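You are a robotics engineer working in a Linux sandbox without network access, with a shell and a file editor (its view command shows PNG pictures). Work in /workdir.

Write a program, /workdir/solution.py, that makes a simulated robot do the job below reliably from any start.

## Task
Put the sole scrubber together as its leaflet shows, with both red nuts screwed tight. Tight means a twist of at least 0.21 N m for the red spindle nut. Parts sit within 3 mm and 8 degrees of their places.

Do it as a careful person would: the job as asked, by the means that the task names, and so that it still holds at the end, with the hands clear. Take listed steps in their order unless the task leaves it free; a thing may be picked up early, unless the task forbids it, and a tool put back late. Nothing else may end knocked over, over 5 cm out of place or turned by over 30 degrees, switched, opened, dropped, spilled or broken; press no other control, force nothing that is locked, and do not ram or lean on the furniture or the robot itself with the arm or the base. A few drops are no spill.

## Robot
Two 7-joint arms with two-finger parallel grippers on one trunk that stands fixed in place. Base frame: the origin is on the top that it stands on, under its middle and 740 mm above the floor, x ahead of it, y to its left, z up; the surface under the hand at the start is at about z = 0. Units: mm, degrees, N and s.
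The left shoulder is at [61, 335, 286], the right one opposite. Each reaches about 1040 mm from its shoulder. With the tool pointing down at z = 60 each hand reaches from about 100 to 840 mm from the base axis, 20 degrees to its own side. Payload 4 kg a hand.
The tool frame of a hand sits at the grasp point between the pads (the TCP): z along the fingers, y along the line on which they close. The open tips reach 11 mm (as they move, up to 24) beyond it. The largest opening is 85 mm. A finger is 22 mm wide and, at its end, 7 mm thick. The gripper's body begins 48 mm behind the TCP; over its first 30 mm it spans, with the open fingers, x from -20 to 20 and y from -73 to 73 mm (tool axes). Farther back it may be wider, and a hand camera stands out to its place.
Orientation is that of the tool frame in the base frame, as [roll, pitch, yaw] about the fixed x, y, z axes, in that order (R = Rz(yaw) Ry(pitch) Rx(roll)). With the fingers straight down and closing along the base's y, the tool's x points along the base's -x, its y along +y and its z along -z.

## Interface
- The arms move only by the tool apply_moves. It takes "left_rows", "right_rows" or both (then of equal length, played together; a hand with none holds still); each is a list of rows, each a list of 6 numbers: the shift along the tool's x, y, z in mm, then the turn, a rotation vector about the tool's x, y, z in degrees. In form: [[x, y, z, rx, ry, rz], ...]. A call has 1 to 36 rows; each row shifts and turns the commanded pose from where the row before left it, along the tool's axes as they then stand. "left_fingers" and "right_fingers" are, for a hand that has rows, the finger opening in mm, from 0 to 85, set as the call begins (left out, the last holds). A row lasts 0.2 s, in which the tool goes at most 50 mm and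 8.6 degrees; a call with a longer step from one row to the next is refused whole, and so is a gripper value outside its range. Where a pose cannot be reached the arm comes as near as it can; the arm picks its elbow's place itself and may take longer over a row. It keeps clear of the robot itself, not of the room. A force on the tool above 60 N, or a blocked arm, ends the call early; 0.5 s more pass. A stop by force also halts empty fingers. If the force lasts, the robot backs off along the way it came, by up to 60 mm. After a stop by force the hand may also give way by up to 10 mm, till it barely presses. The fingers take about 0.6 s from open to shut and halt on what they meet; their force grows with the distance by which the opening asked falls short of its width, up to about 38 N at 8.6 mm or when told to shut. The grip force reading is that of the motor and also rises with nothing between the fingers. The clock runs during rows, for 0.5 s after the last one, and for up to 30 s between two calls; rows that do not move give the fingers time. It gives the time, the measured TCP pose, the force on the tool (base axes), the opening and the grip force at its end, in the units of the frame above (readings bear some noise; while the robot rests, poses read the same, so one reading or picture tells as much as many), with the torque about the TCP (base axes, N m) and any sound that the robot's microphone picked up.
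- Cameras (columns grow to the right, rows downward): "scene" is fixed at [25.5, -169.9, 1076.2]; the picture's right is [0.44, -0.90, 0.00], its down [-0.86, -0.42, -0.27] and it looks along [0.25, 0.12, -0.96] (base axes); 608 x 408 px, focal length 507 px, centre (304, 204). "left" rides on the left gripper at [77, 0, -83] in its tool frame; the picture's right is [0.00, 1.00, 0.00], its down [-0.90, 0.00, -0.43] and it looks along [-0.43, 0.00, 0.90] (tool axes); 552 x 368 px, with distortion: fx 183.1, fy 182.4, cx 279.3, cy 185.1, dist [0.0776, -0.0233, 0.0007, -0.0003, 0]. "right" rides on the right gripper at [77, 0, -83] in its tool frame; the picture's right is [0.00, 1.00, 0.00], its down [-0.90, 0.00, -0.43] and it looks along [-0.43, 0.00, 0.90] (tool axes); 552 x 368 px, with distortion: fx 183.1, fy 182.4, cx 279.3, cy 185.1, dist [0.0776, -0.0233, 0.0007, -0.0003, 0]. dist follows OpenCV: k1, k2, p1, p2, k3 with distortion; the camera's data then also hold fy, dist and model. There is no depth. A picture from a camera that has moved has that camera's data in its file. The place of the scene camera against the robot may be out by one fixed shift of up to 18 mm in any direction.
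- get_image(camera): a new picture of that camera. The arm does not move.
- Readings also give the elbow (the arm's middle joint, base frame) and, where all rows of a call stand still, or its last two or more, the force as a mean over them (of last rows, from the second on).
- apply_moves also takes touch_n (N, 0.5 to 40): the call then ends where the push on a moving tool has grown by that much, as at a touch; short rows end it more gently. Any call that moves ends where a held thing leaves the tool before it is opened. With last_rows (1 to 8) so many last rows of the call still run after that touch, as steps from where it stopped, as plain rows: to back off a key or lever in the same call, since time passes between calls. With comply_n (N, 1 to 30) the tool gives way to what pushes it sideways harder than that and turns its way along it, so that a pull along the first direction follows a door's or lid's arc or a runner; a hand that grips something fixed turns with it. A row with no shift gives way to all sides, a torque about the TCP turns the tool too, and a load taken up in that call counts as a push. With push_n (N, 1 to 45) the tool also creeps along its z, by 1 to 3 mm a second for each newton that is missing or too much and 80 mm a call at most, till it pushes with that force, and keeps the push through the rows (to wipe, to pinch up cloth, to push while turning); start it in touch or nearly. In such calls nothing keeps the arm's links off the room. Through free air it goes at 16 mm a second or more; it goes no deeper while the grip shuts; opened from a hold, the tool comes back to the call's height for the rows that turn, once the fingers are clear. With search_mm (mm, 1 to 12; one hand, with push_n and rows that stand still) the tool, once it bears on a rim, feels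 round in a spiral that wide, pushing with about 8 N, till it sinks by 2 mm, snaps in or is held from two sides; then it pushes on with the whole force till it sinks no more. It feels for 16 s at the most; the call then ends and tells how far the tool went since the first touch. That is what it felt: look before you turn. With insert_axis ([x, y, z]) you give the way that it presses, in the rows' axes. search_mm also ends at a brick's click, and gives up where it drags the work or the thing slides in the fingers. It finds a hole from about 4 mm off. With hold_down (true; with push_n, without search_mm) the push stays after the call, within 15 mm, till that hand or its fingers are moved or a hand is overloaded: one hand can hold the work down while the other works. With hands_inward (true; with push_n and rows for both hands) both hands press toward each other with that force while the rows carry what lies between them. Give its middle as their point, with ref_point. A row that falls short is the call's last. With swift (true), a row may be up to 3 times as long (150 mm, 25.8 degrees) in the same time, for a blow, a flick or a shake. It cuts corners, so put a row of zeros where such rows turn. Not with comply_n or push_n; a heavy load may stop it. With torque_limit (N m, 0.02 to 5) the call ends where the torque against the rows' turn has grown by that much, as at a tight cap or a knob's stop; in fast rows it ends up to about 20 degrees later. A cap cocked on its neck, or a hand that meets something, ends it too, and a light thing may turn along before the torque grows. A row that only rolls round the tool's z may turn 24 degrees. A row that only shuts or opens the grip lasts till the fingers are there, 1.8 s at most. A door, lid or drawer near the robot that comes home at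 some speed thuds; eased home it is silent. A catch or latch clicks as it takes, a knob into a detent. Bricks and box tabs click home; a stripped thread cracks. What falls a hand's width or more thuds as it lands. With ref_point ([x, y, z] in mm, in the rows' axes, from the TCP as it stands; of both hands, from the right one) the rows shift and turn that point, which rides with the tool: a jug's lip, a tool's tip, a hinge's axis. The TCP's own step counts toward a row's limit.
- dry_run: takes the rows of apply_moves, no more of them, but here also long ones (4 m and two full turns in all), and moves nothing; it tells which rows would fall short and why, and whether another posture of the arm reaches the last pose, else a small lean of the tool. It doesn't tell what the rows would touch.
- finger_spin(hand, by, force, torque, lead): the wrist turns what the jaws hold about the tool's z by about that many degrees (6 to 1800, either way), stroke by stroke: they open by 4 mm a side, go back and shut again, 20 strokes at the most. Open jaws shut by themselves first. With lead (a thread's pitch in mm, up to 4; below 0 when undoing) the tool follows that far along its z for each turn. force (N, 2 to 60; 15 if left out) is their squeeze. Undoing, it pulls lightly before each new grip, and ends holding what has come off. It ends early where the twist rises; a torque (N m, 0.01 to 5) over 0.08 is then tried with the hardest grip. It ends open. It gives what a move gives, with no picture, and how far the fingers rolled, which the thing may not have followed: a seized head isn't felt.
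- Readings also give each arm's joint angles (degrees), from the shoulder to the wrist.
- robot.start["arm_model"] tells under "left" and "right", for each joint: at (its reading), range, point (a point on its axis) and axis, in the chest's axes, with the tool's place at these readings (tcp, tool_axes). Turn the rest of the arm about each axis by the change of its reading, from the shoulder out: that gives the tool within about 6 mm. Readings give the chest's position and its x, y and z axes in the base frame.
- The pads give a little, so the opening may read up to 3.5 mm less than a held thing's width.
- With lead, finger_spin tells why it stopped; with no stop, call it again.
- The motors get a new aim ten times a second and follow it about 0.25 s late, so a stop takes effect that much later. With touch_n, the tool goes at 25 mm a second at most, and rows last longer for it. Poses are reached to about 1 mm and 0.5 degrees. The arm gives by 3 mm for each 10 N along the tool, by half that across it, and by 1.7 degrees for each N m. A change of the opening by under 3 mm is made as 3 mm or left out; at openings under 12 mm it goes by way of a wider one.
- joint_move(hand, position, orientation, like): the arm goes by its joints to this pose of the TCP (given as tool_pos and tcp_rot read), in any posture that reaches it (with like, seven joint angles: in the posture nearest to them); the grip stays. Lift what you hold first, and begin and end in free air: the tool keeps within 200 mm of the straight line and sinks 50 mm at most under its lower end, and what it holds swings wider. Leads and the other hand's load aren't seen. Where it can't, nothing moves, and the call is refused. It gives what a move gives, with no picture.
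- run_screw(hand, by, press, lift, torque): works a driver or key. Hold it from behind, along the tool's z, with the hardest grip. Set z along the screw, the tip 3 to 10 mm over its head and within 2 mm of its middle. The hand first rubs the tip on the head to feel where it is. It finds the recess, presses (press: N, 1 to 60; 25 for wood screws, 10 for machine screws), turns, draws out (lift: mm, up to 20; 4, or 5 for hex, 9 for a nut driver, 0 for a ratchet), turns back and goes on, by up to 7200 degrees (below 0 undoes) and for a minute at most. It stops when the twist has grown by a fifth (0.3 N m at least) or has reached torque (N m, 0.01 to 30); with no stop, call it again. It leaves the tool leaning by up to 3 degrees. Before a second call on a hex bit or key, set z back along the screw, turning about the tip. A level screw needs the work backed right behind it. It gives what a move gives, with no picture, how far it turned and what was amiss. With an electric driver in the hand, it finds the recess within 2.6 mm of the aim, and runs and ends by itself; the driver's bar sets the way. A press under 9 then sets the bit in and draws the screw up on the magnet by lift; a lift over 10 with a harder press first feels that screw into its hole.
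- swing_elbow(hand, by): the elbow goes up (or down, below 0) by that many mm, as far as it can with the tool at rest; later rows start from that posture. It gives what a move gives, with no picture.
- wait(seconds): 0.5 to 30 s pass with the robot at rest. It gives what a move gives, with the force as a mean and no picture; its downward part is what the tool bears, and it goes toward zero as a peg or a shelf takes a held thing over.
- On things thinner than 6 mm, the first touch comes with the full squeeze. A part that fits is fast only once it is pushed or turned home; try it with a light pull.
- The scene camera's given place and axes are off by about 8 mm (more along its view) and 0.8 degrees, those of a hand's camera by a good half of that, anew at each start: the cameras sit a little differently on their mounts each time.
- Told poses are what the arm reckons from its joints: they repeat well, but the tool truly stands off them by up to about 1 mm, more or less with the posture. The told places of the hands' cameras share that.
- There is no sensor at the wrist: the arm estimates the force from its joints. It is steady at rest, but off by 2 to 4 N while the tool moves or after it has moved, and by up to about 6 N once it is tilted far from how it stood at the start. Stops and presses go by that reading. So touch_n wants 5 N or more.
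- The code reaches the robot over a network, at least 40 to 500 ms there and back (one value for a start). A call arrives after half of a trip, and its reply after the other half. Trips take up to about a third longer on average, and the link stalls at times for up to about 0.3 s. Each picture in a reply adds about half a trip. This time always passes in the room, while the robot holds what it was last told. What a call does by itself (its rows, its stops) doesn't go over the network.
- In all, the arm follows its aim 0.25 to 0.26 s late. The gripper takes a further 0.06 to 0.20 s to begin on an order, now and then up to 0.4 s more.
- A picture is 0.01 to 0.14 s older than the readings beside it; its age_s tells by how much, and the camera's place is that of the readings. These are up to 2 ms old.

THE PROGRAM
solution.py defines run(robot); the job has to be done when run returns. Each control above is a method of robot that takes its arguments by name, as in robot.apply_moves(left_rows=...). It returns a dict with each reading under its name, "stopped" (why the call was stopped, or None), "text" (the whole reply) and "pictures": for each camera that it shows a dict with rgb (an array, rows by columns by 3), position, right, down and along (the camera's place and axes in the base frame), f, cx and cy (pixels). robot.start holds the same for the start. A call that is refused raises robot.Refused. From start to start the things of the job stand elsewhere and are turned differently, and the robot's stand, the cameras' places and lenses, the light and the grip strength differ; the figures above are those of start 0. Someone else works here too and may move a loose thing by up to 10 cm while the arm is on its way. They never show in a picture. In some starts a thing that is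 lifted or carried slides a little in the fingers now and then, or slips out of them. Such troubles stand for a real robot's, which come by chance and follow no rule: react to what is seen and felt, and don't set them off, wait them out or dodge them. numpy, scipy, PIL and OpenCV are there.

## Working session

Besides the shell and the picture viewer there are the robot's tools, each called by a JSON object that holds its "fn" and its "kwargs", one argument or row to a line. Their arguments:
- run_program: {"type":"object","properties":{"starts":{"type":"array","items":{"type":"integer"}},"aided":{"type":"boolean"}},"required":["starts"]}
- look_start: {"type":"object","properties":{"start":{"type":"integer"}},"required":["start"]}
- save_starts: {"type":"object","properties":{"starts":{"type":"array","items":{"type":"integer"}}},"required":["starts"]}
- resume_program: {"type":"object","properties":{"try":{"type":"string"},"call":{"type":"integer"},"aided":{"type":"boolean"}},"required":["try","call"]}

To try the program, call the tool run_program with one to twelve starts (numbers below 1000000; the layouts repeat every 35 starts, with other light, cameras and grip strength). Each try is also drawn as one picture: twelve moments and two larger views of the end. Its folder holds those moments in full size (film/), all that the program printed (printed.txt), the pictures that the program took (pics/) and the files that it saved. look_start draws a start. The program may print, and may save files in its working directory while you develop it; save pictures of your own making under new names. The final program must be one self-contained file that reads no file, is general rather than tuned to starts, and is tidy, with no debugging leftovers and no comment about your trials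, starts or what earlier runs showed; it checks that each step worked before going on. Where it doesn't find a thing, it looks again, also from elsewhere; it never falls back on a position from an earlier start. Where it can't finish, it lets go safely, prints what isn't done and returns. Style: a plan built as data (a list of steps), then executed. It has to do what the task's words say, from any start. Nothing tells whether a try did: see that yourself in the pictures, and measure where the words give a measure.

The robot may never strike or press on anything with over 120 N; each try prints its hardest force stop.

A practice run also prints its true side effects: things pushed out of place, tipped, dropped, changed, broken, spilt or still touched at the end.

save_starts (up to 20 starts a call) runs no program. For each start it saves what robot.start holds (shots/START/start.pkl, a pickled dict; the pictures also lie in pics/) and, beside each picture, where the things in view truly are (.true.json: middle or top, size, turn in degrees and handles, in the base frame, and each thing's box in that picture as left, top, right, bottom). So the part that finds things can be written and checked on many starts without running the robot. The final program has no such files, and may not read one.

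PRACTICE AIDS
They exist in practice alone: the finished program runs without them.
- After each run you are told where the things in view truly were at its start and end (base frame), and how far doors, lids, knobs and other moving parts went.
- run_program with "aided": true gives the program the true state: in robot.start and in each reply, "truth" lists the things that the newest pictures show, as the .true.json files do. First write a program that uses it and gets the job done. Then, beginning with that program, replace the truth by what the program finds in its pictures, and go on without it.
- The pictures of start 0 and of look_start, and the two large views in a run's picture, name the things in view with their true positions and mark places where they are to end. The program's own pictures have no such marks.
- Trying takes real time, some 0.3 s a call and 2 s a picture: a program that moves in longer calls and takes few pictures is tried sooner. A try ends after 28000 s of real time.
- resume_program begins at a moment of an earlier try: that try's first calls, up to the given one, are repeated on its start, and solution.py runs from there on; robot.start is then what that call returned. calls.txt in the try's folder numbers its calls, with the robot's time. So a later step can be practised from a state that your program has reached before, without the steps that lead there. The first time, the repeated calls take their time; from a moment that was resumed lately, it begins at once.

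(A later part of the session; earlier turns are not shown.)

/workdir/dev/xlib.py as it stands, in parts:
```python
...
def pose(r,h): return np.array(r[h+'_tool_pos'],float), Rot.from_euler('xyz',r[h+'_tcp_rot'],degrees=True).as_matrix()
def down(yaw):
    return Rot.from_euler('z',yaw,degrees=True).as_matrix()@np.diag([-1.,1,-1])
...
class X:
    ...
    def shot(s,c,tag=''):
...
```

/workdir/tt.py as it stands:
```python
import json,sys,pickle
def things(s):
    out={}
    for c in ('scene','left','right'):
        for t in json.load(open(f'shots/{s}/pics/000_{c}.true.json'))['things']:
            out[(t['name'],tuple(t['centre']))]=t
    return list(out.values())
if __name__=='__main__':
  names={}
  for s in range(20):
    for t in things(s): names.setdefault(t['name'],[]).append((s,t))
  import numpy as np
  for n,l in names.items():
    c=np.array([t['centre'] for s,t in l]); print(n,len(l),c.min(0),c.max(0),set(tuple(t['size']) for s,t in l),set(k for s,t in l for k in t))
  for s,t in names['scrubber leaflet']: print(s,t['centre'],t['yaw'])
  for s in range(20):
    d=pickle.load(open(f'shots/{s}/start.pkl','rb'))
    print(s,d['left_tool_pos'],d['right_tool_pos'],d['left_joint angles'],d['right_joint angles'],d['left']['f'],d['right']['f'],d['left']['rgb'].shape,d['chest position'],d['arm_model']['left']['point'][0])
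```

View /workdir/viz/m1.png

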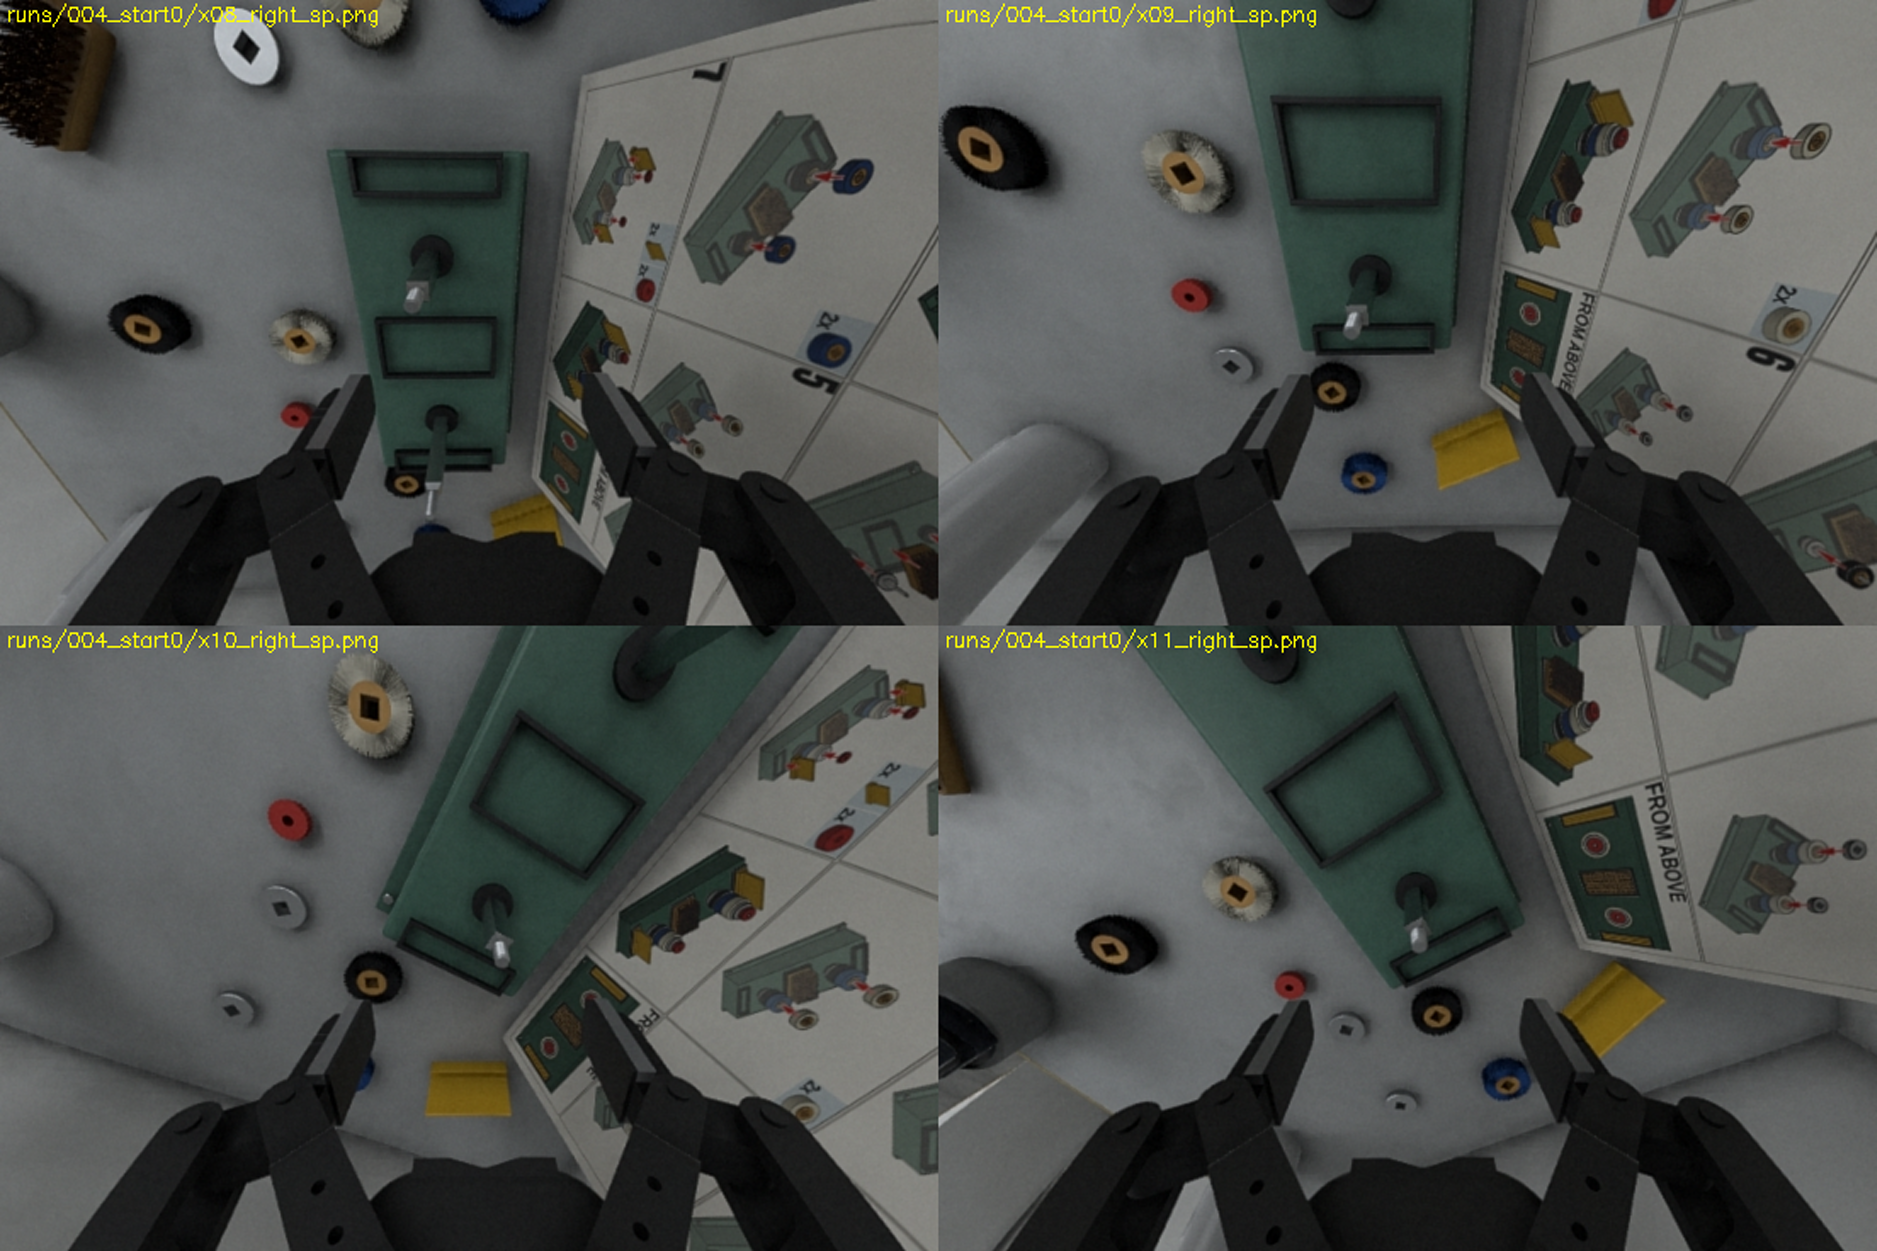

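View /workdir/viz/m2.png

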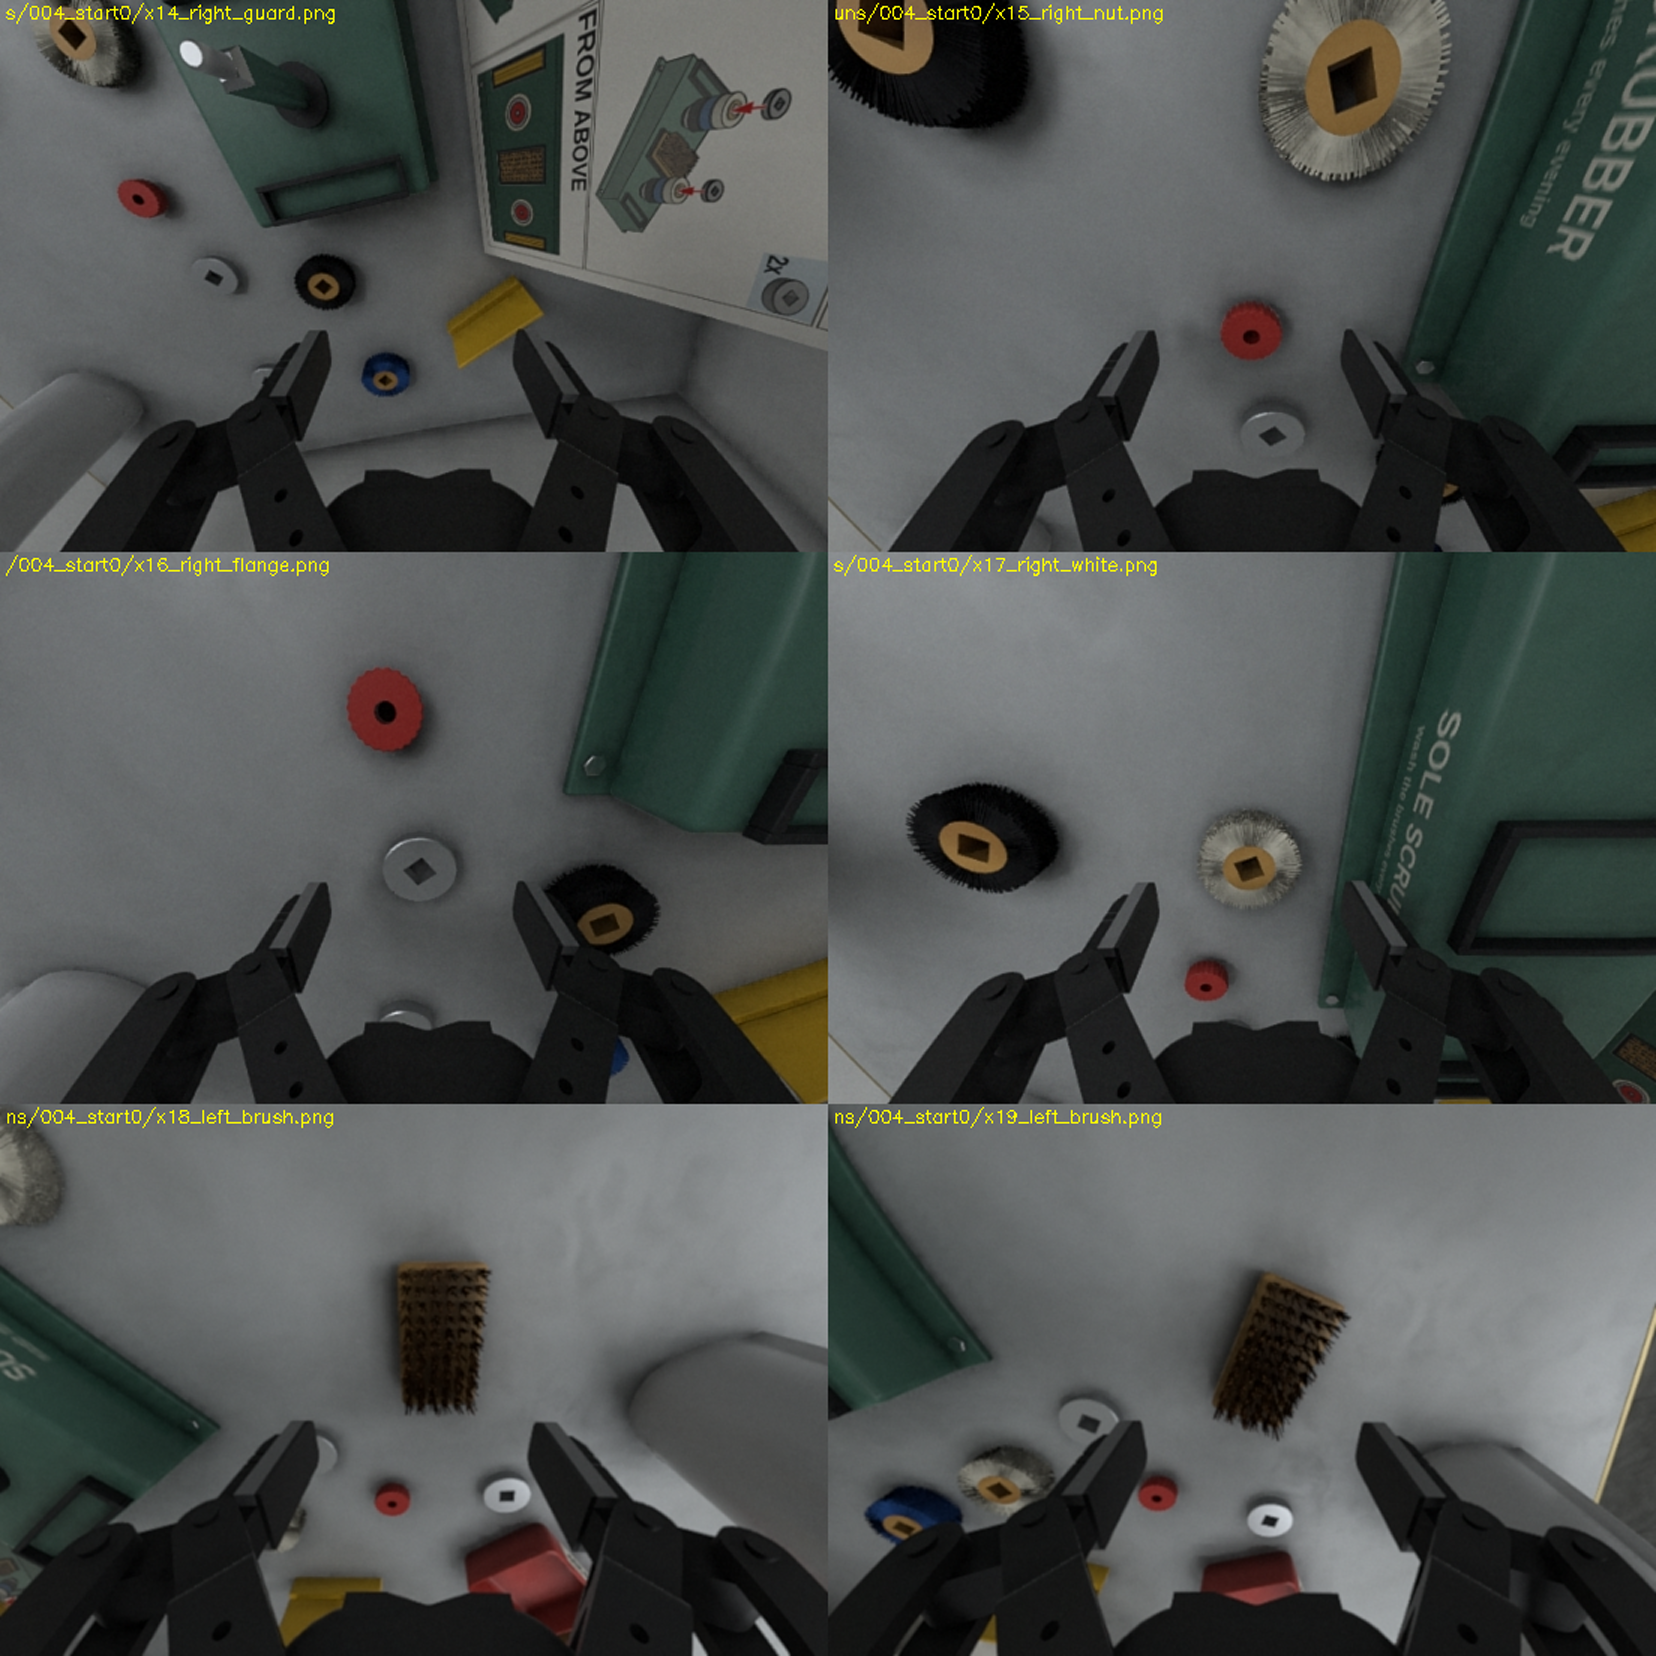

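```bash
cd /workdir; python3 - <<'E'
import cv2, numpy as np
from tt import things
S=1.0
im=np.full((800,1300,3),255,np.uint8)
def P(x,y): return (int(650-y*S),int(750-x*S))
col={'black':(0,0,0),'blue':(255,0,0),'white':(150,200,200),'flange':(130,130,130),'splash':(0,200,255),'flat':(0,60,120),'red':(0,0,255)}
for b in (330,-330):
    cv2.circle(im,P(60,b),46,(0,150,0),2); cv2.circle(im,P(60,b),245,(0,150,0),1); cv2.circle(im,P(60,b),720,(0,150,0),1)
for s in range(20):
    for t in things(s):
        k=t['name'].split()[0]; x,y,_=t['centre']
        if k in col:
            cv2.circle(im,P(x,y),5,col[k],-1); cv2.putText(im,str(s),(P(x,y)[0]+5,P(x,y)[1]),0,0.35,(0,0,0),1)
            dl=np.hypot(x-60,y-330); dr=np.hypot(x-60,y+330)
            if not(255<dl<710 or 255<dr<710): print(s,t['name'],t['centre'],round(dl),round(dr))
        elif k=='worn': cv2.drawMarker(im,P(x,y),(255,0,255),0,10); print('stud',s,t['centre'])
cv2.imwrite('viz/m1.png',im)
E
```

```text
1 red spindle nut [312.0, -358.0, 7.0] 733 254
stud 1 [412.0, 420.0, 133.0]
2 splash guard [290.0, 368.0, 31.0] 233 735
3 black brush ring [193.0, -370.0, 9.0] 713 139
4 flange [305.0, -358.0, 5.0] 730 247
stud 5 [360.0, 420.0, 133.0]
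stud 6 [360.0, 420.0, 133.0]
7 red spindle nut [276.0, -448.0, 7.0] 807 246
stud 7 [412.0, 320.0, 133.0]
8 flange [85.0, -484.0, 5.0] 814 156
stud 8 [362.0, 270.0, 133.0]
stud 9 [360.0, 370.0, 133.0]
stud 11 [412.0, 420.0, 133.0]
stud 12 [412.0, 420.0, 133.0]
13 flange [293.0, 363.0, 5.0] 235 731
stud 13 [412.0, 470.0, 133.0]
14 flange [217.0, -374.0, 5.0] 721 163
17 flange [265.0, -455.0, 5.0] 811 240
18 splash guard [195.0, -452.0, 31.0] 794 182
18 red spindle nut [214.0, -384.0, 7.0] 730 163
19 splash guard [132.0, -414.0, 31.0] 747 111
```

View /workdir/viz/m1.png

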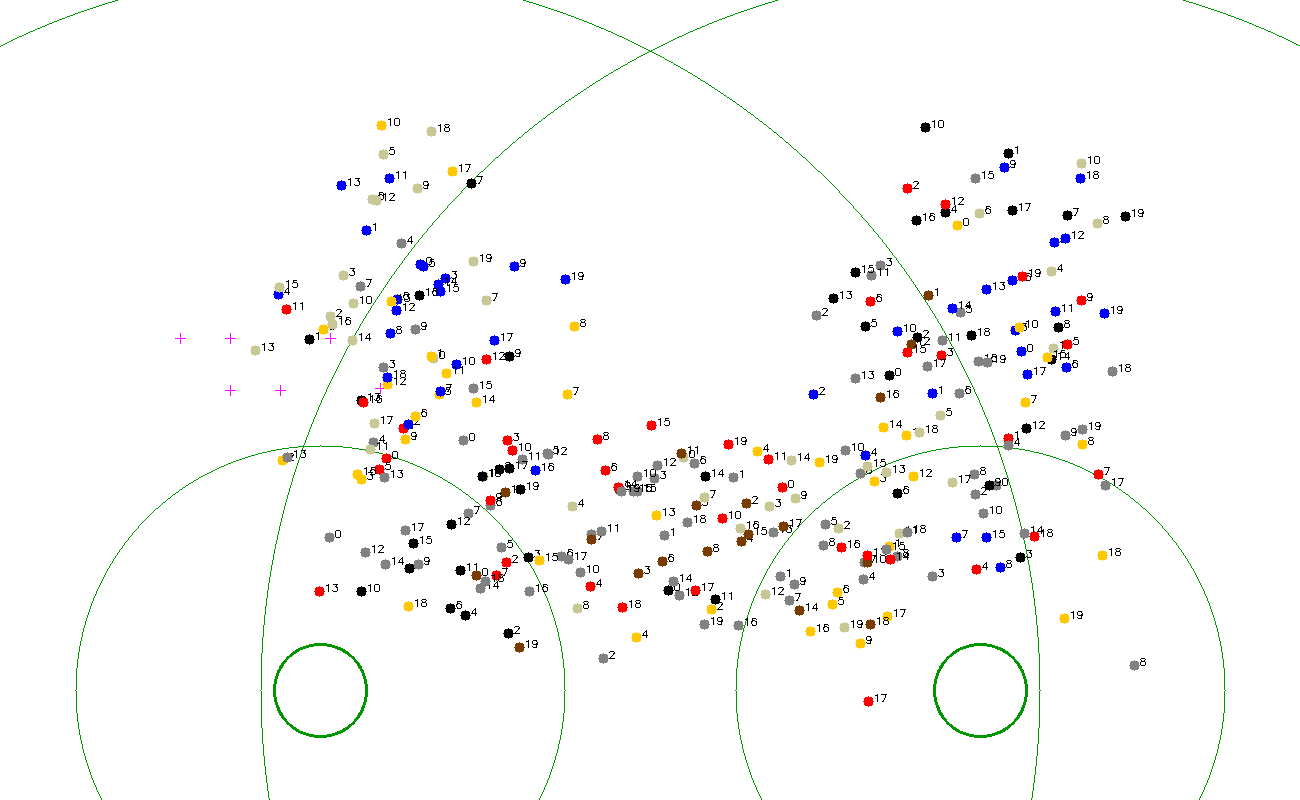

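```bash
cd /workdir; cat > dev/kin.py <<'E'
def rotvec(v):
    return Rot.from_rotvec(v).as_matrix()
class Chain:
    def __init__(s,start,h):
        m=start['arm_model'][h]; C=np.array(start['chest axes']).T; o=np.array(start['chest position'])
        s.at=np.array(m['at']); s.lim=np.array(m['range']); s.pt=np.array(m['point'])@C.T+o
        ax=np.array(m['axis'])@C.T; s.ax=ax/np.linalg.norm(ax,axis=1)[:,None]
        s.tcp=C@m['tcp']+o; s.R0=C@np.array(m['tool_axes']).T
        s.side=1 if h=='left' else -1
    def fk(s,q):
        q=np.atleast_2d(q); n=len(q); R=np.tile(np.eye(3),(n,1,1)); t=np.zeros((n,3)); pts=[]; axs=[]
        for i in range(7):
            pts.append(R@s.pt[i]+t); axs.append(R@s.ax[i])
            R=R@rotvec(np.radians(q[:,i]-s.at[i])[:,None]*s.ax[i]); t=pts[-1]-R@s.pt[i]
        return R@s.tcp+t, R@s.R0, np.stack(pts,1), np.stack(axs,1)
    def ik(s,p,R,q0,fix=2,iters=30):
        q=np.array(np.atleast_2d(q0),float)
        for _ in range(iters):
            pp,RR,pts,axs=s.fk(q)
            e=np.c_[p-pp,300*Rot.from_matrix(R@RR.transpose(0,2,1)).as_rotvec()]
            J=np.concatenate([np.cross(axs,pp[:,None]-pts),300*axs],2); J[:,fix]=0
            dq=np.degrees((J@np.linalg.solve(J.transpose(0,2,1)@J+25*np.eye(6),e[...,None]))[...,0])
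            q+=dq*np.minimum(1,25/np.abs(dq).max(1,keepdims=True).clip(1e-9))
        return q,np.linalg.norm(e,axis=1)
E
cat > /tmp/t.py <<'E'
exec(open('dev/xlib.py').read()); exec(open('dev/kin.py').read())
np.set_printoptions(precision=1,suppress=True,linewidth=200)
st=pickle.load(open('shots/0/start.pkl','rb'))
sh=pickle.load(open('runs/004_start0/shots.pkl','rb'))
ch={h:Chain(st,h) for h in ('left','right')}
for x in sh:
    h=x['cam']; r=x['last']; p,R,pts,axs=ch[h].fk(r[h+'_joint angles']); p0,R0=pose(r,h)
    print(h,p[0]-p0,Rot.from_matrix(R0.T@R[0]).as_rotvec(degrees=True),pts[0,3]-r[h+'_elbow'])
for h in ch:
    p,R,pts,axs=ch[h].fk(np.zeros(7)); print(h,p,R,pts,axs,sep='\n')
    p,R,pts,axs=ch[h].fk([0,20,0,90,0,70,0]); print(h,p,R)
E
python3 /tmp/t.py
```

```text
right [-0.6  0.6 -0.2] [ 0.1 -0.1 -0.1] [ 0.6  0.6 -0.4]
right [-0.   0.5  0.4] [-0. -0.  0.] [-0.2 -0.5  0.5]
right [ 0.1 -0.2 -0. ] [ 0.  -0.1 -0.1] [0.3 0.2 0.3]
right [0.  0.7 0.3] [ 0.1  0.  -0. ] [-0.1  0.1  0.6]
right [ 0.4 -0.2 -0.4] [-0. -0. -0.] [-0.1  0.4 -0.2]
right [ 0.1  0.1 -0.1] [ 0.1 -0.  -0.1] [ 0.5  0.  -0.1]
right [ 0.   0.1 -0.2] [-0.   0.1  0. ] [-0.2 -0.3 -0.6]
right [ 0.5  0.3 -0.1] [-0.1  0.   0. ] [ 0.3  0.3 -0.1]
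right [-0.3  0.3 -0.4] [0.1 0.1 0.1] [0.4 0.6 0.1]
right [ 0.   0.1 -0.1] [-0. -0.  0.] [-0.2  0.6 -0.4]
right [-0.1  0.2  0.4] [-0.  -0.1  0. ] [ 0.4 -0.  -0.2]
right [-0.3  0.2 -0.3] [ 0.1 -0.   0. ] [ 0.4 -0.3 -0. ]
right [-0.   0.4 -0.1] [-0.   0.1 -0.1] [0.2 0.  0.3]
right [0.2 0.3 0.2] [-0.1  0.1 -0.1] [-0.2  0.2 -0.1]
right [0.  0.7 0.3] [ 0.   0.1 -0.1] [-0.5  0.5  0.5]
right [-0.1  0.6  0.3] [ 0. -0. -0.] [-0.3  0.3  0.2]
right [0.5 0.4 0.1] [-0.1 -0.  -0. ] [ 0.5  0.4 -0.2]
right [-0.7  0.3 -0.2] [ 0.1  0.  -0.1] [0.7 0.4 0.2]
left [0.1 1.  0. ] [ 0. -0.  0.] [ 0.   0.4 -0.5]
left [-0.1  0.2 -0. ] [-0.1 -0.  -0. ] [-0.   0.2 -0.1]
left
[[  60.3  328.8 1330.5]]
[[[-1. -0.  0.]
  [ 0. -1.  0.]
  [ 0.  0.  1.]]]
[[[  60.2  330.2  157.5]
  [  60.2  335.6  285.8]
  [  60.2  342.   496.2]
  [  60.2  335.5  706.6]
  [  60.2  329.2  915. ]
  [  60.2  329.  1021. ]
  [  60.2  328.8 1188.4]]]
[[[ 0.  0. -1.]
  [ 0.  1.  0.]
  [-0.  0.  1.]
  [ 0.  1.  0.]
  [ 0.  0.  1.]
  [ 0.  1. -0.]
  [ 0.  0.  1.]]]
left [[499.4 328.7 264.2]] [[[ 1. -0. -0.]
  [-0. -1.  0.]
  [-0. -0. -1.]]]
right
[[  60.1 -328.2 1330.5]]
[[[-1. -0. -0.]
  [ 0. -1.  0.]
  [-0.  0.  1.]]]
[[[  60.  -329.8  157.5]
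  [  60.  -335.1  285.8]
  [  60.1 -341.6  496.2]
  [  60.1 -335.2  706.6]
  [  60.  -328.7  915.1]
  [  60.  -328.6 1021. ]
  [  60.  -328.3 1188.5]]]
[[[ 0.  0.  1.]
  [ 0.  1.  0.]
  [ 0.  0. -1.]
  [ 0.  1. -0.]
  [ 0. -0. -1.]
  [ 0.  1. -0.]
  [ 0. -0. -1.]]]
right [[ 499.4 -328.3  264.2]] [[[ 1. -0.  0.]
  [-0. -1.  0.]
  [ 0. -0. -1.]]]
```

```bash
cd /workdir; cat >> dev/kin.py <<'E'
    def ana(s,p,R):
        S=np.array([s.pt[0,0],s.pt[0,1],s.pt[1,2]]); a,b,c=420.8,314.3,309.5
        W=np.array(p)-c*R[:,2]-S; phi=np.arctan2(W[1],W[0]); r=np.hypot(*W[:2]); d=np.linalg.norm(W)
        q4=np.arccos(np.clip((d*d-a*a-b*b)/(2*a*b),-1,1)); q2=np.arctan2(r,W[2])-np.arctan2(b*np.sin(q4),a+b*np.cos(q4))
        M=Rot.from_euler('ZY',[phi,q2+q4]).as_matrix().T@R@np.diag([-1,-1,1.])
        q5=np.arctan2(M[1,2],M[0,2]); q5=(q5+np.pi/2)%np.pi-np.pi/2
        N=Rot.from_euler('Z',-q5).as_matrix()@M
        q6=np.arctan2(N[0,2],N[2,2]); q7=np.arctan2(N[1,0],N[1,1])
        return np.degrees([-s.side*phi,q2,0,q4,s.side*q5,q6,s.side*q7])
E
cat > /tmp/t.py <<'E'
exec(open('dev/xlib.py').read()); exec(open('dev/kin.py').read())
np.set_printoptions(precision=0,suppress=True,linewidth=200)
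for s in range(20):
  st=pickle.load(open(f'shots/{s}/start.pkl','rb'))
  for h in ('left','right'):
    c=Chain(st,h); q0=np.array(st[h+'_joint angles'])
    q1=c.ana([350,c.side*250,450],down(c.side*60))
    Q=q0+np.linspace(0,1,21)[:,None]*(q1-q0); p,R,pts,_=c.fk(Q)
    print(s,h,q0,q1,p[-1],'|y|max',np.abs(pts[:,3:,1]).max().round(),np.abs(p[:,1]).max().round(),'zmin',p[:,2].min().round(),'dev',np.linalg.norm(p-(p[0]+np.linspace(0,1,21)[:,None]*(p[-1]-p[0])),axis=1).max().round())
E
python3 /tmp/t.py
```

```text
0 left [ 12.   8. -27.  86.   4.  87. 141.] [ 15.  -1.   0.  82.   0. 100. 105.] [350. 249. 450.] |y|max 338.0 249.0 zmin 375.0 dev 9.0
0 right [-34.  21. -73.  91.  20.  83. 140.] [ 15.  -1.   0.  82.  -0. 100. 105.] [ 350. -249.  450.] |y|max 419.0 249.0 zmin 334.0 dev 23.0
1 left [ 21.  23. -20.  67.   8.  91. 141.] [ 15.  -1.   0.  82.   0. 100. 105.] [350. 249. 450.] |y|max 338.0 249.0 zmin 368.0 dev 16.0
1 right [-129.  -42.  -72.   95.  -39.   98. -124.] [ 15.  -1.   0.  82.  -0. 100. 105.] [ 350. -249.  450.] |y|max 358.0 358.0 zmin 328.0 dev 111.0
2 left [  6.  17. -28.  80.   8.  85. 146.] [ 15.  -1.   0.  82.   0. 100. 105.] [350. 249. 450.] |y|max 338.0 249.0 zmin 351.0 dev 8.0
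2 right [-128.  -44.  -74.   94.  -43.   98. -128.] [ 15.  -1.   0.  82.  -0. 100. 105.] [ 350. -249.  450.] |y|max 339.0 330.0 zmin 312.0 dev 128.0
3 left [ 30.  25. -10.  63.   4.  92. 142.] [ 15.  -1.   0.  82.   0. 100. 105.] [350. 249. 450.] |y|max 338.0 249.0 zmin 373.0 dev 20.0
3 right [  32.   21.   67.   82.  -19.   90. -147.] [ 15.  -1.   0.  82.  -0. 100. 105.] [ 350. -249.  450.] |y|max 425.0 425.0 zmin 364.0 dev 25.0
4 left [ 22.  12. -21.  80.   4.  89. 138.] [ 15.  -1.   0.  82.   0. 100. 105.] [350. 249. 450.] |y|max 337.0 249.0 zmin 383.0 dev 12.0
4 right [-54.  14. -82.  93.  14.  85. 151.] [ 15.  -1.   0.  82.  -0. 100. 105.] [ 350. -249.  450.] |y|max 417.0 259.0 zmin 361.0 dev 22.0
5 left [ 18.  10. -23.  88.   4.  83. 139.] [ 15.  -1.   0.  81.   0. 100. 105.] [350. 249. 450.] |y|max 337.0 249.0 zmin 351.0 dev 12.0
5 right [-16.  14. -48.  80.  10.  91. 149.] [ 15.  -1.   0.  81.  -0. 100. 105.] [ 350. -249.  450.] |y|max 364.0 249.0 zmin 392.0 dev 7.0
6 left [ 16.   2. -15.  93.   1.  85. 148.] [ 15.  -1.   0.  82.   0. 100. 105.] [350. 249. 450.] |y|max 338.0 249.0 zmin 368.0 dev 6.0
6 right [-17.  18. -53.  91.  15.  78. 143.] [ 15.  -1.   0.  82.  -0. 100. 105.] [ 350. -249.  450.] |y|max 376.0 249.0 zmin 312.0 dev 14.0
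7 left [  4.  16. -30.  80.   8.  86. 147.] [ 15.  -1.   0.  82.   0. 100. 105.] [350. 249. 450.] |y|max 338.0 249.0 zmin 360.0 dev 7.0
7 right [-10.  15. -44.  80.  10.  89. 147.] [ 15.  -1.   0.  82.  -0. 100. 105.] [ 350. -249.  450.] |y|max 355.0 249.0 zmin 380.0 dev 6.0
8 left [ 39.  45.   4.  39.  -3.  96. 143.] [ 15.  -1.   0.  81.   0. 100. 105.] [350. 249. 450.] |y|max 337.0 249.0 zmin 306.0 dev 49.0
8 right [ -18.    4.   17.   88.   -1.   88. -145.] [ 15.  -1.   0.  81.  -0. 100. 105.] [ 350. -249.  450.] |y|max 520.0 520.0 zmin 386.0 dev 32.0
9 left [ 34.   8.  -3.  80.   0.  92. 144.] [ 15.  -1.   0.  82.   0. 100. 105.] [350. 249. 450.] |y|max 338.0 249.0 zmin 405.0 dev 9.0
9 right [-46.  21. -86.  89.  21.  89. 140.] [ 15.  -1.   0.  81.  -0. 100. 105.] [ 350. -249.  450.] |y|max 444.0 249.0 zmin 364.0 dev 30.0
10 left [ 32.  13. -10.  83.   2.  84. 138.] [ 15.  -1.   0.  81.   0. 100. 105.] [350. 249. 450.] |y|max 338.0 249.0 zmin 356.0 dev 16.0
10 right [-52.  17. -82.  94.  17.  84. 148.] [ 15.  -1.   0.  81.  -0. 100. 105.] [ 350. -249.  450.] |y|max 426.0 254.0 zmin 350.0 dev 25.0
11 left [  6.  21. -33.  83.  11.  80. 141.] [ 15.  -1.   0.  82.   0. 100. 105.] [350. 249. 450.] |y|max 337.0 249.0 zmin 315.0 dev 13.0
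11 right [ 28.   0.  -1.  89.   0.  91. 150.] [ 15.  -1.   0.  82.  -0. 100. 105.] [ 350. -249.  450.] |y|max 338.0 249.0 zmin 403.0 dev 3.0
12 left [ -4.  14. -34.  82.   8.  87. 150.] [ 15.  -1.   0.  82.   0. 100. 105.] [350. 248. 450.] |y|max 343.0 248.0 zmin 370.0 dev 4.0
12 right [ 26.  -1.  -2.  92.   0.  89. 152.] [ 15.  -1.   0.  82.  -0. 100. 105.] [ 350. -249.  450.] |y|max 339.0 249.0 zmin 394.0 dev 3.0
13 left [127. -32.  76.  96.  31.  92. 128.] [ 15.  -1.   0.  82.   0. 100. 105.] [350. 249. 450.] |y|max 506.0 281.0 zmin 349.0 dev 77.0
13 right [  2.  21. -36.  86.  12.  78. 141.] [ 15.  -1.   0.  81.  -0. 100. 105.] [ 350. -249.  450.] |y|max 337.0 249.0 zmin 306.0 dev 14.0
14 left [ 28.  40. -14.  50.   9.  91. 142.] [ 15.  -1.   0.  82.   0. 100. 105.] [350. 249. 450.] |y|max 338.0 249.0 zmin 307.0 dev 35.0
14 right [-56.  14. -83.  96.  14.  82. 152.] [ 15.  -1.   0.  82.  -0. 100. 105.] [ 350. -249.  450.] |y|max 417.0 263.0 zmin 347.0 dev 23.0
15 left [  6.  20. -31.  83.  10.  80. 143.] [ 15.  -1.   0.  81.   0. 100. 105.] [350. 249. 450.] |y|max 338.0 249.0 zmin 320.0 dev 12.0
15 right [-37.  21. -62.  82.  19.  88. 156.] [ 15.  -1.   0.  81.  -0. 100. 105.] [ 350. -249.  450.] |y|max 426.0 294.0 zmin 362.0 dev 16.0
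16 left [ 17.  23. -22.  80.   9.  79. 141.] [ 15.  -1.   0.  82.   0. 100. 105.] [350. 249. 450.] |y|max 338.0 249.0 zmin 305.0 dev 18.0
16 right [  34.   24.   60.   78.  -20.   90. -156.] [ 15.  -1.   0.  82.  -0. 100. 105.] [ 350. -249.  450.] |y|max 361.0 361.0 zmin 357.0 dev 18.0
17 left [ 32.  42.  -9.  40.   6.  98. 143.] [ 15.  -1.   0.  82.   0. 100. 105.] [350. 249. 450.] |y|max 338.0 249.0 zmin 337.0 dev 38.0
17 right [  44.   22.   88.   94.  -22.   86. -134.] [ 15.  -1.   0.  82.  -0. 100. 105.] [ 350. -249.  450.] |y|max 441.0 441.0 zmin 334.0 dev 39.0
18 left [ 35.  26.  -2.  63.   1.  91. 143.] [ 15.  -1.   0.  82.   0. 100. 105.] [350. 249. 450.] |y|max 338.0 249.0 zmin 362.0 dev 23.0
18 right [  19.   12.   51.   90.   -9.   82. -147.] [ 15.  -1.   0.  82.  -0. 100. 105.] [ 350. -249.  450.] |y|max 473.0 473.0 zmin 344.0 dev 28.0
19 left [ 20.  37. -23.  54.  14.  91. 142.] [ 15.  -1.   0.  82.   0. 100. 105.] [350. 249. 450.] |y|max 338.0 249.0 zmin 318.0 dev 26.0
19 right [112. -32.  66. 102.  29.  92. 132.] [ 15.  -1.   0.  82.  -0. 100. 105.] [ 350. -249.  450.] |y|max 529.0 302.0 zmin 350.0 dev 63.0
```

```bash
cd /workdir; python3 - <<'E'
import cv2, numpy as np
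def crop(f,box,k,g=0.6):
    i=cv2.imread(f)[box[1]:box[3],box[0]:box[2]]
    i=(255*(i/200.).clip(0,1)**g).astype(np.uint8)
    return cv2.resize(i,None,fx=k,fy=k,interpolation=cv2.INTER_CUBIC)
a=crop('runs/003_start0/x02_right_sp.png',(85,65,365,205),6)
b=crop('runs/004_start0/x14_right_guard.png',(95,5,375,160),6)
cv2.imwrite('viz/m1.png',np.vstack([a,b]))
E
```

```text
(no output)
```

View /workdir/viz/m1.png

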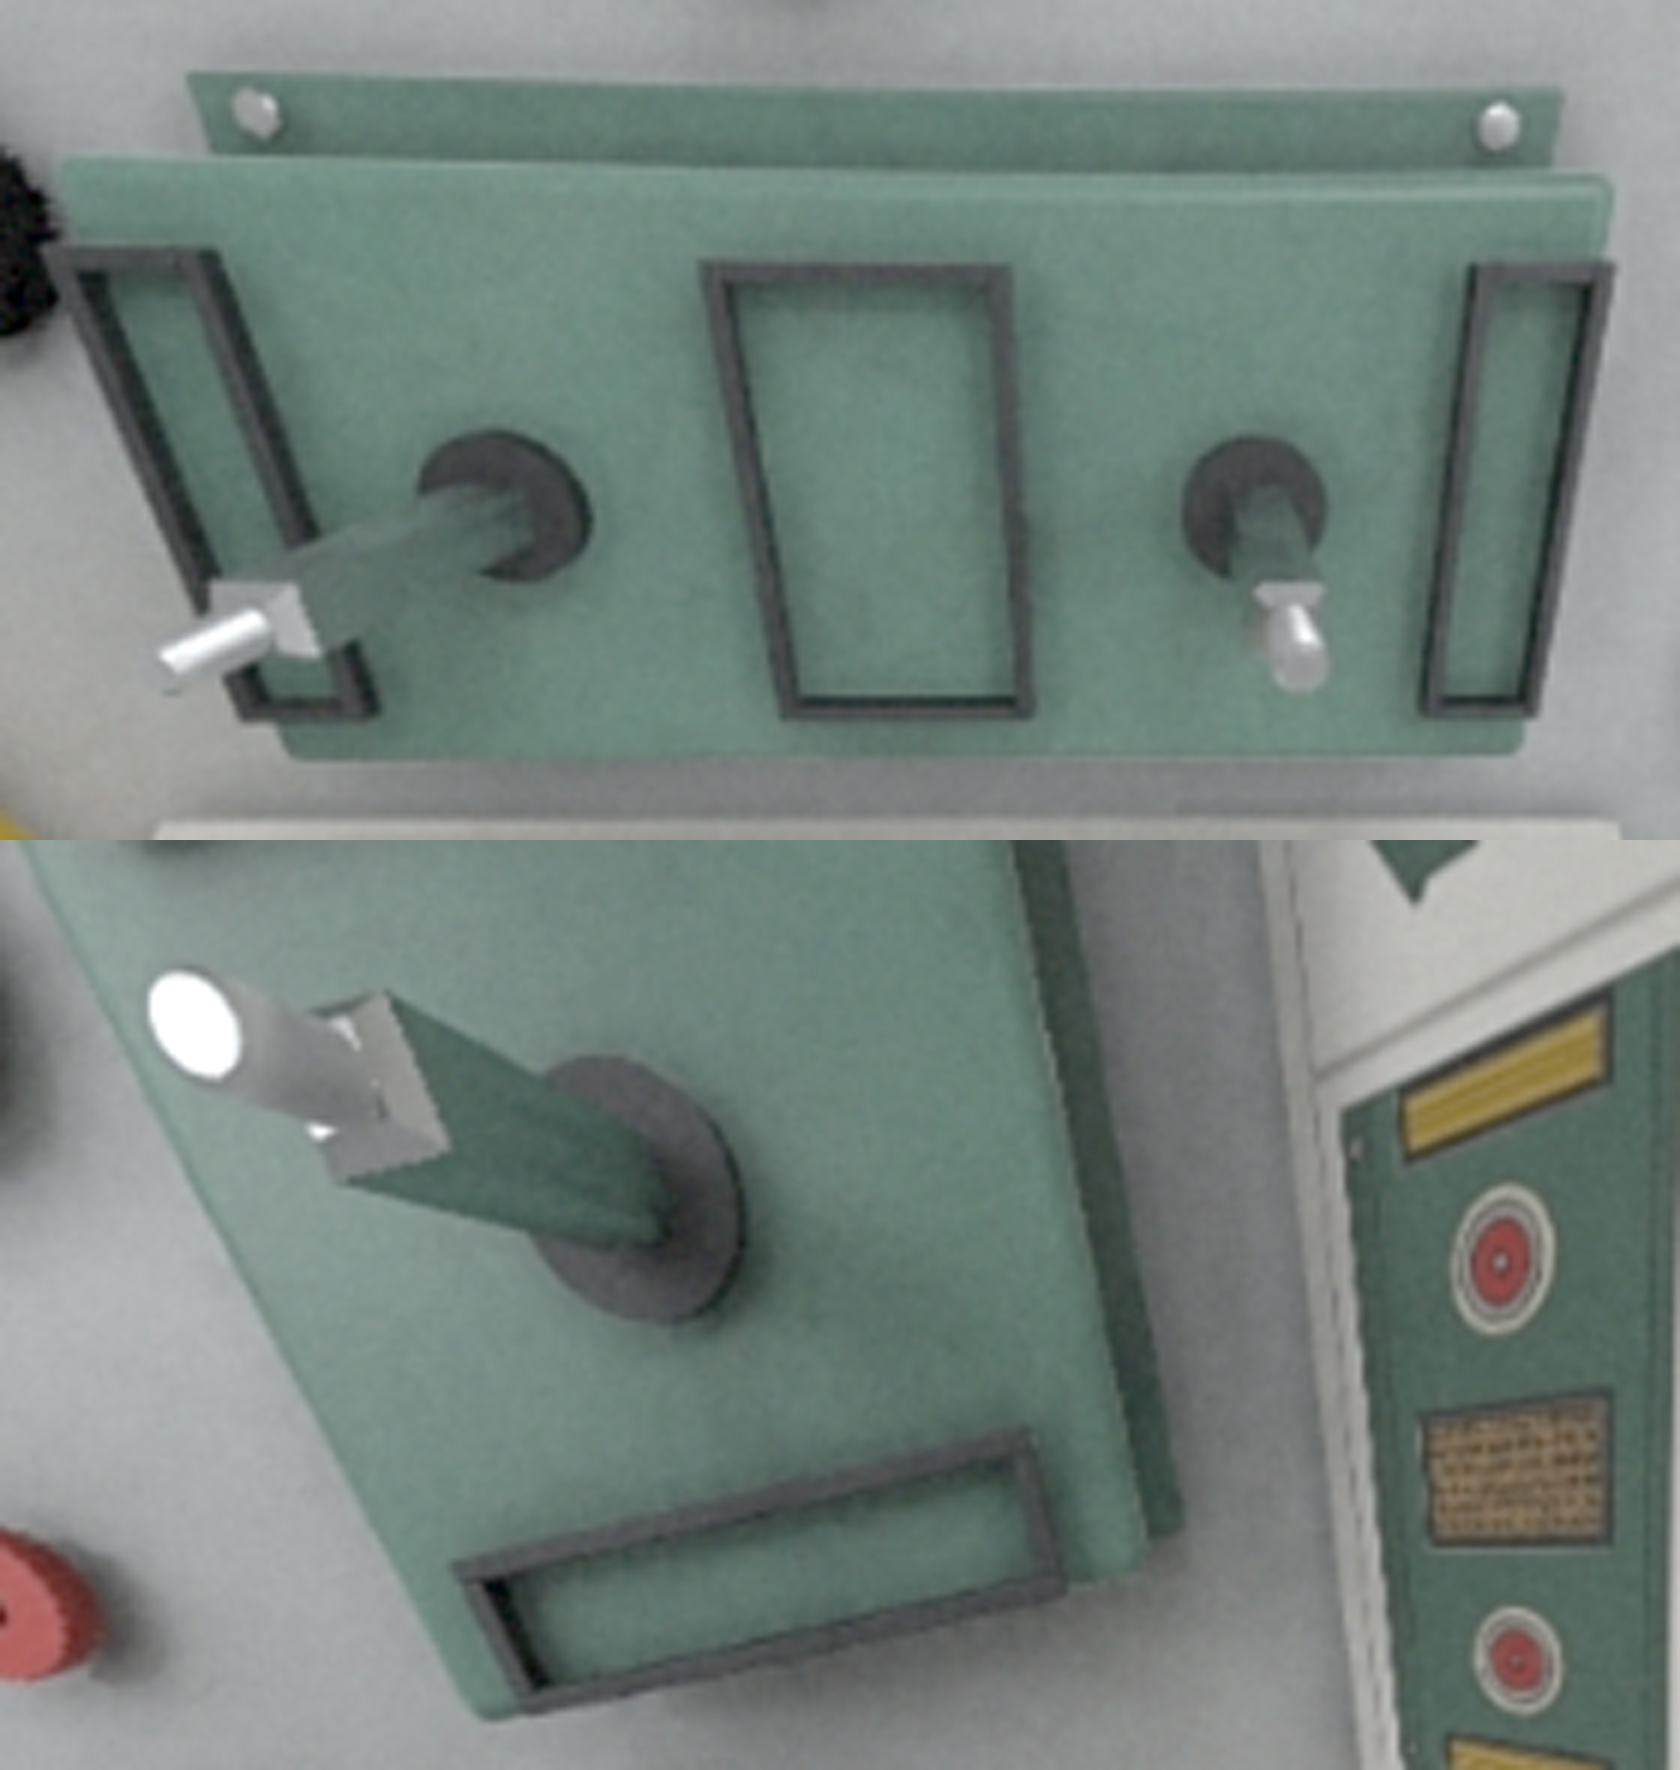

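```bash
cd /workdir; cat > /tmp/t.py <<'E'
exec(open('dev/xlib.py').read())
np.set_printoptions(precision=2,suppress=True,linewidth=200)
sh=pickle.load(open('runs/004_start0/shots.pkl','rb'))
for x in sh:
    h=x['cam']; r=x['last']; p0,R0=pose(r,h); P=x['pic']
    Rc=np.c_[P['right'],P['down'],P['along']]
    print(h,R0.T@(P['position']-p0),Rot.from_matrix(R0.T@Rc).as_euler('xyz',degrees=True),P['age_s'])
for s in range(8):
    r=pickle.load(open(f'shots/{s}/start.pkl','rb'))
    for h in ('left','right'):
        p0,R0=pose(r,h); P=r['pictures'][h]; Rc=np.c_[P['right'],P['down'],P['along']]
        print(s,h,R0.T@(P['position']-p0),Rot.from_matrix(R0.T@Rc).as_euler('xyz',degrees=True))
E
python3 /tmp/t.py
```

```text
right [ 76.16   0.15 -83.73] [-25.56  -0.03  89.93] 0.115
right [ 77.3    0.34 -84.11] [-25.53   0.14  90.07] 0.116
right [ 76.56   0.88 -83.92] [-25.56  -0.05  90.  ] 0.117
right [ 77.49   0.81 -84.1 ] [-25.52   0.12  90.04] 0.12
right [ 77.7    0.72 -83.64] [-25.53   0.1   90.06] 0.106
right [ 77.43   0.5  -84.18] [-25.53  -0.01  90.  ] 0.114
right [ 76.72   0.45 -83.92] [-25.49   0.08  90.05] 0.129
right [ 77.08   0.15 -83.94] [-25.58   0.07  90.02] 0.098
right [ 76.41  -0.65 -83.57] [-25.49  -0.03  90.09] 0.106
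right [ 76.09  -0.7  -83.64] [-25.47  -0.02  90.1 ] 0.105
right [ 77.11  -0.61 -84.03] [-25.53  -0.05  90.1 ] 0.115
right [ 76.28  -0.38 -83.87] [-25.52  -0.04  90.07] 0.124
right [ 76.06  -0.55 -83.74] [-25.48   0.    90.04] 0.128
right [ 76.18  -0.59 -83.95] [-25.46  -0.03  90.07] 0.123
right [ 75.83  -0.4  -83.34] [-25.51  -0.11  90.  ] 0.119
right [ 76.5   -0.85 -84.  ] [-25.54  -0.    90.05] 0.111
right [ 77.19  -1.01 -83.84] [-25.67  -0.05  90.18] 0.119
right [ 76.41  -0.57 -83.94] [-25.48  -0.04  90.06] 0.102
left [ 76.44   0.19 -84.4 ] [-25.42   0.    90.11] 0.114
left [ 76.85  -0.53 -84.3 ] [-25.52   0.04  90.13] 0.13
0 left [ 76.4   0.2 -84.5] [-25.43  -0.01  90.05]
0 right [ 77.25  -0.7  -84.13] [-25.39   0.02  90.09]
1 left [ 77.3  -0.4 -85.1] [-25.6   -0.03  90.03]
1 right [ 76.45   1.2  -84.27] [-25.59   0.01  90.01]
2 left [ 76.5   0.5 -84.5] [-25.49   0.02  90.04]
2 right [ 77.3  -0.6 -84. ] [-25.47   0.03  90.02]
3 left [ 76.7   -0.38 -84.5 ] [-25.51   0.08  89.9 ]
3 right [ 77.55   0.46 -83.86] [-25.45   0.03  89.95]
4 left [ 75.5   0.8 -83.3] [-25.42   0.07  90.05]
4 right [ 76.4  -0.8 -84.3] [-25.43   0.01  90.05]
5 left [ 76.9   0.6 -84.9] [-25.45   0.03  89.96]
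5 right [ 76.5   -1.09 -83.9 ] [-25.46   0.02  89.91]
6 left [ 76.9    0.31 -84.9 ] [-25.52  -0.    89.95]
6 right [ 76.6  -0.8 -84.4] [-25.52   0.04  89.96]
7 left [ 76.4  -0.1 -84.8] [-25.5    0.1   90.03]
7 right [ 77.7  -0.2 -83.9] [-25.48   0.1   90.05]
```

```bash
cd /workdir; cat > dev/e3.py <<'E'
def run(robot):
    x=X(robot); ch={h:Chain(robot.start,h) for h in ('left','right')}
    np.set_printoptions(precision=2,suppress=True,linewidth=200)
    def jm(h,p,R):
        q=ch[h].ana(p,R); x.jm(h,p,R,q); print('   like',q.round(1))
    jm('left',[350,330,480],down(90))
    p=np.array([420,-40,230.]); R=down(-90)
    jm('right',p,R)
    def rep(tag):
        r=robot.get_image(camera='right'); P=r['pictures']['right']; p1,R1=pose(x.r,'right')
        Rc=np.c_[P['right'],P['down'],P['along']]
        print(tag,'tool-cmd',p1-p,Rot.from_matrix(R1@R.T).as_rotvec(degrees=True),'cam-cmd',P['position']-p-R@[77,0,-83],Rot.from_matrix(R.T@Rc).as_euler('xyz',degrees=True),x.r['right_force'],x.r['right_joint angles'],x.r['clock'])
    rep('jm')
    for i in range(2):
        x.r=robot.wait(seconds=0.5); rep('wait')
    for d in ([0,0,0],[0,0,0],[0,0,10],[0,0,10],[0,0,-20],[1,0,0],[-1,0,0],[0.3,0,0],[0.3,0,0],[0.3,0,0],[0,30,0],[0,-30,0],[-40,0,0],[40,0,0],[0,0,40],[0,0,-40]):
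        x.r=robot.apply_moves(right_rows=[list(map(float,R.T@d))+[0,0,0]]); p=p+d; rep(str(d))
    for yaw in (-180,-270,-30,-90):
        R=down(yaw); jm('right',p,R); rep('jm')
    for dp in ([0,0,1],[0,0,-20],[3,0,0],[-200,0,-130]):
        p=p+dp; jm('right',p,R); rep('jm')
    print(x.r['text'])
    for f in (60,50,40,30,20,10,0,85):
        x.r=robot.apply_moves(right_rows=[[0]*6],right_fingers=f); print(f,x.r['right_width'],x.r['right_grasp_force'],x.r['clock']); x.shot('right','f%d'%f)
    jm('right',[350,-330,480],down(-90))
    q=np.array([0,-10,0,40,0,50,-90.]); pp,RR,_,_=ch['right'].fk(q); print(pp)
    try: x.jm('right',pp[0],RR[0],q)
    except robot.Refused as e: print('refused',e)
    x.shot('scene','park')
    try: jm('right',[350,-100,200],down(-90))
    except robot.Refused as e: print('refused',e)
E
cat dev/xlib.py dev/kin.py dev/e3.py > solution.py
```

```text
(no output)
```

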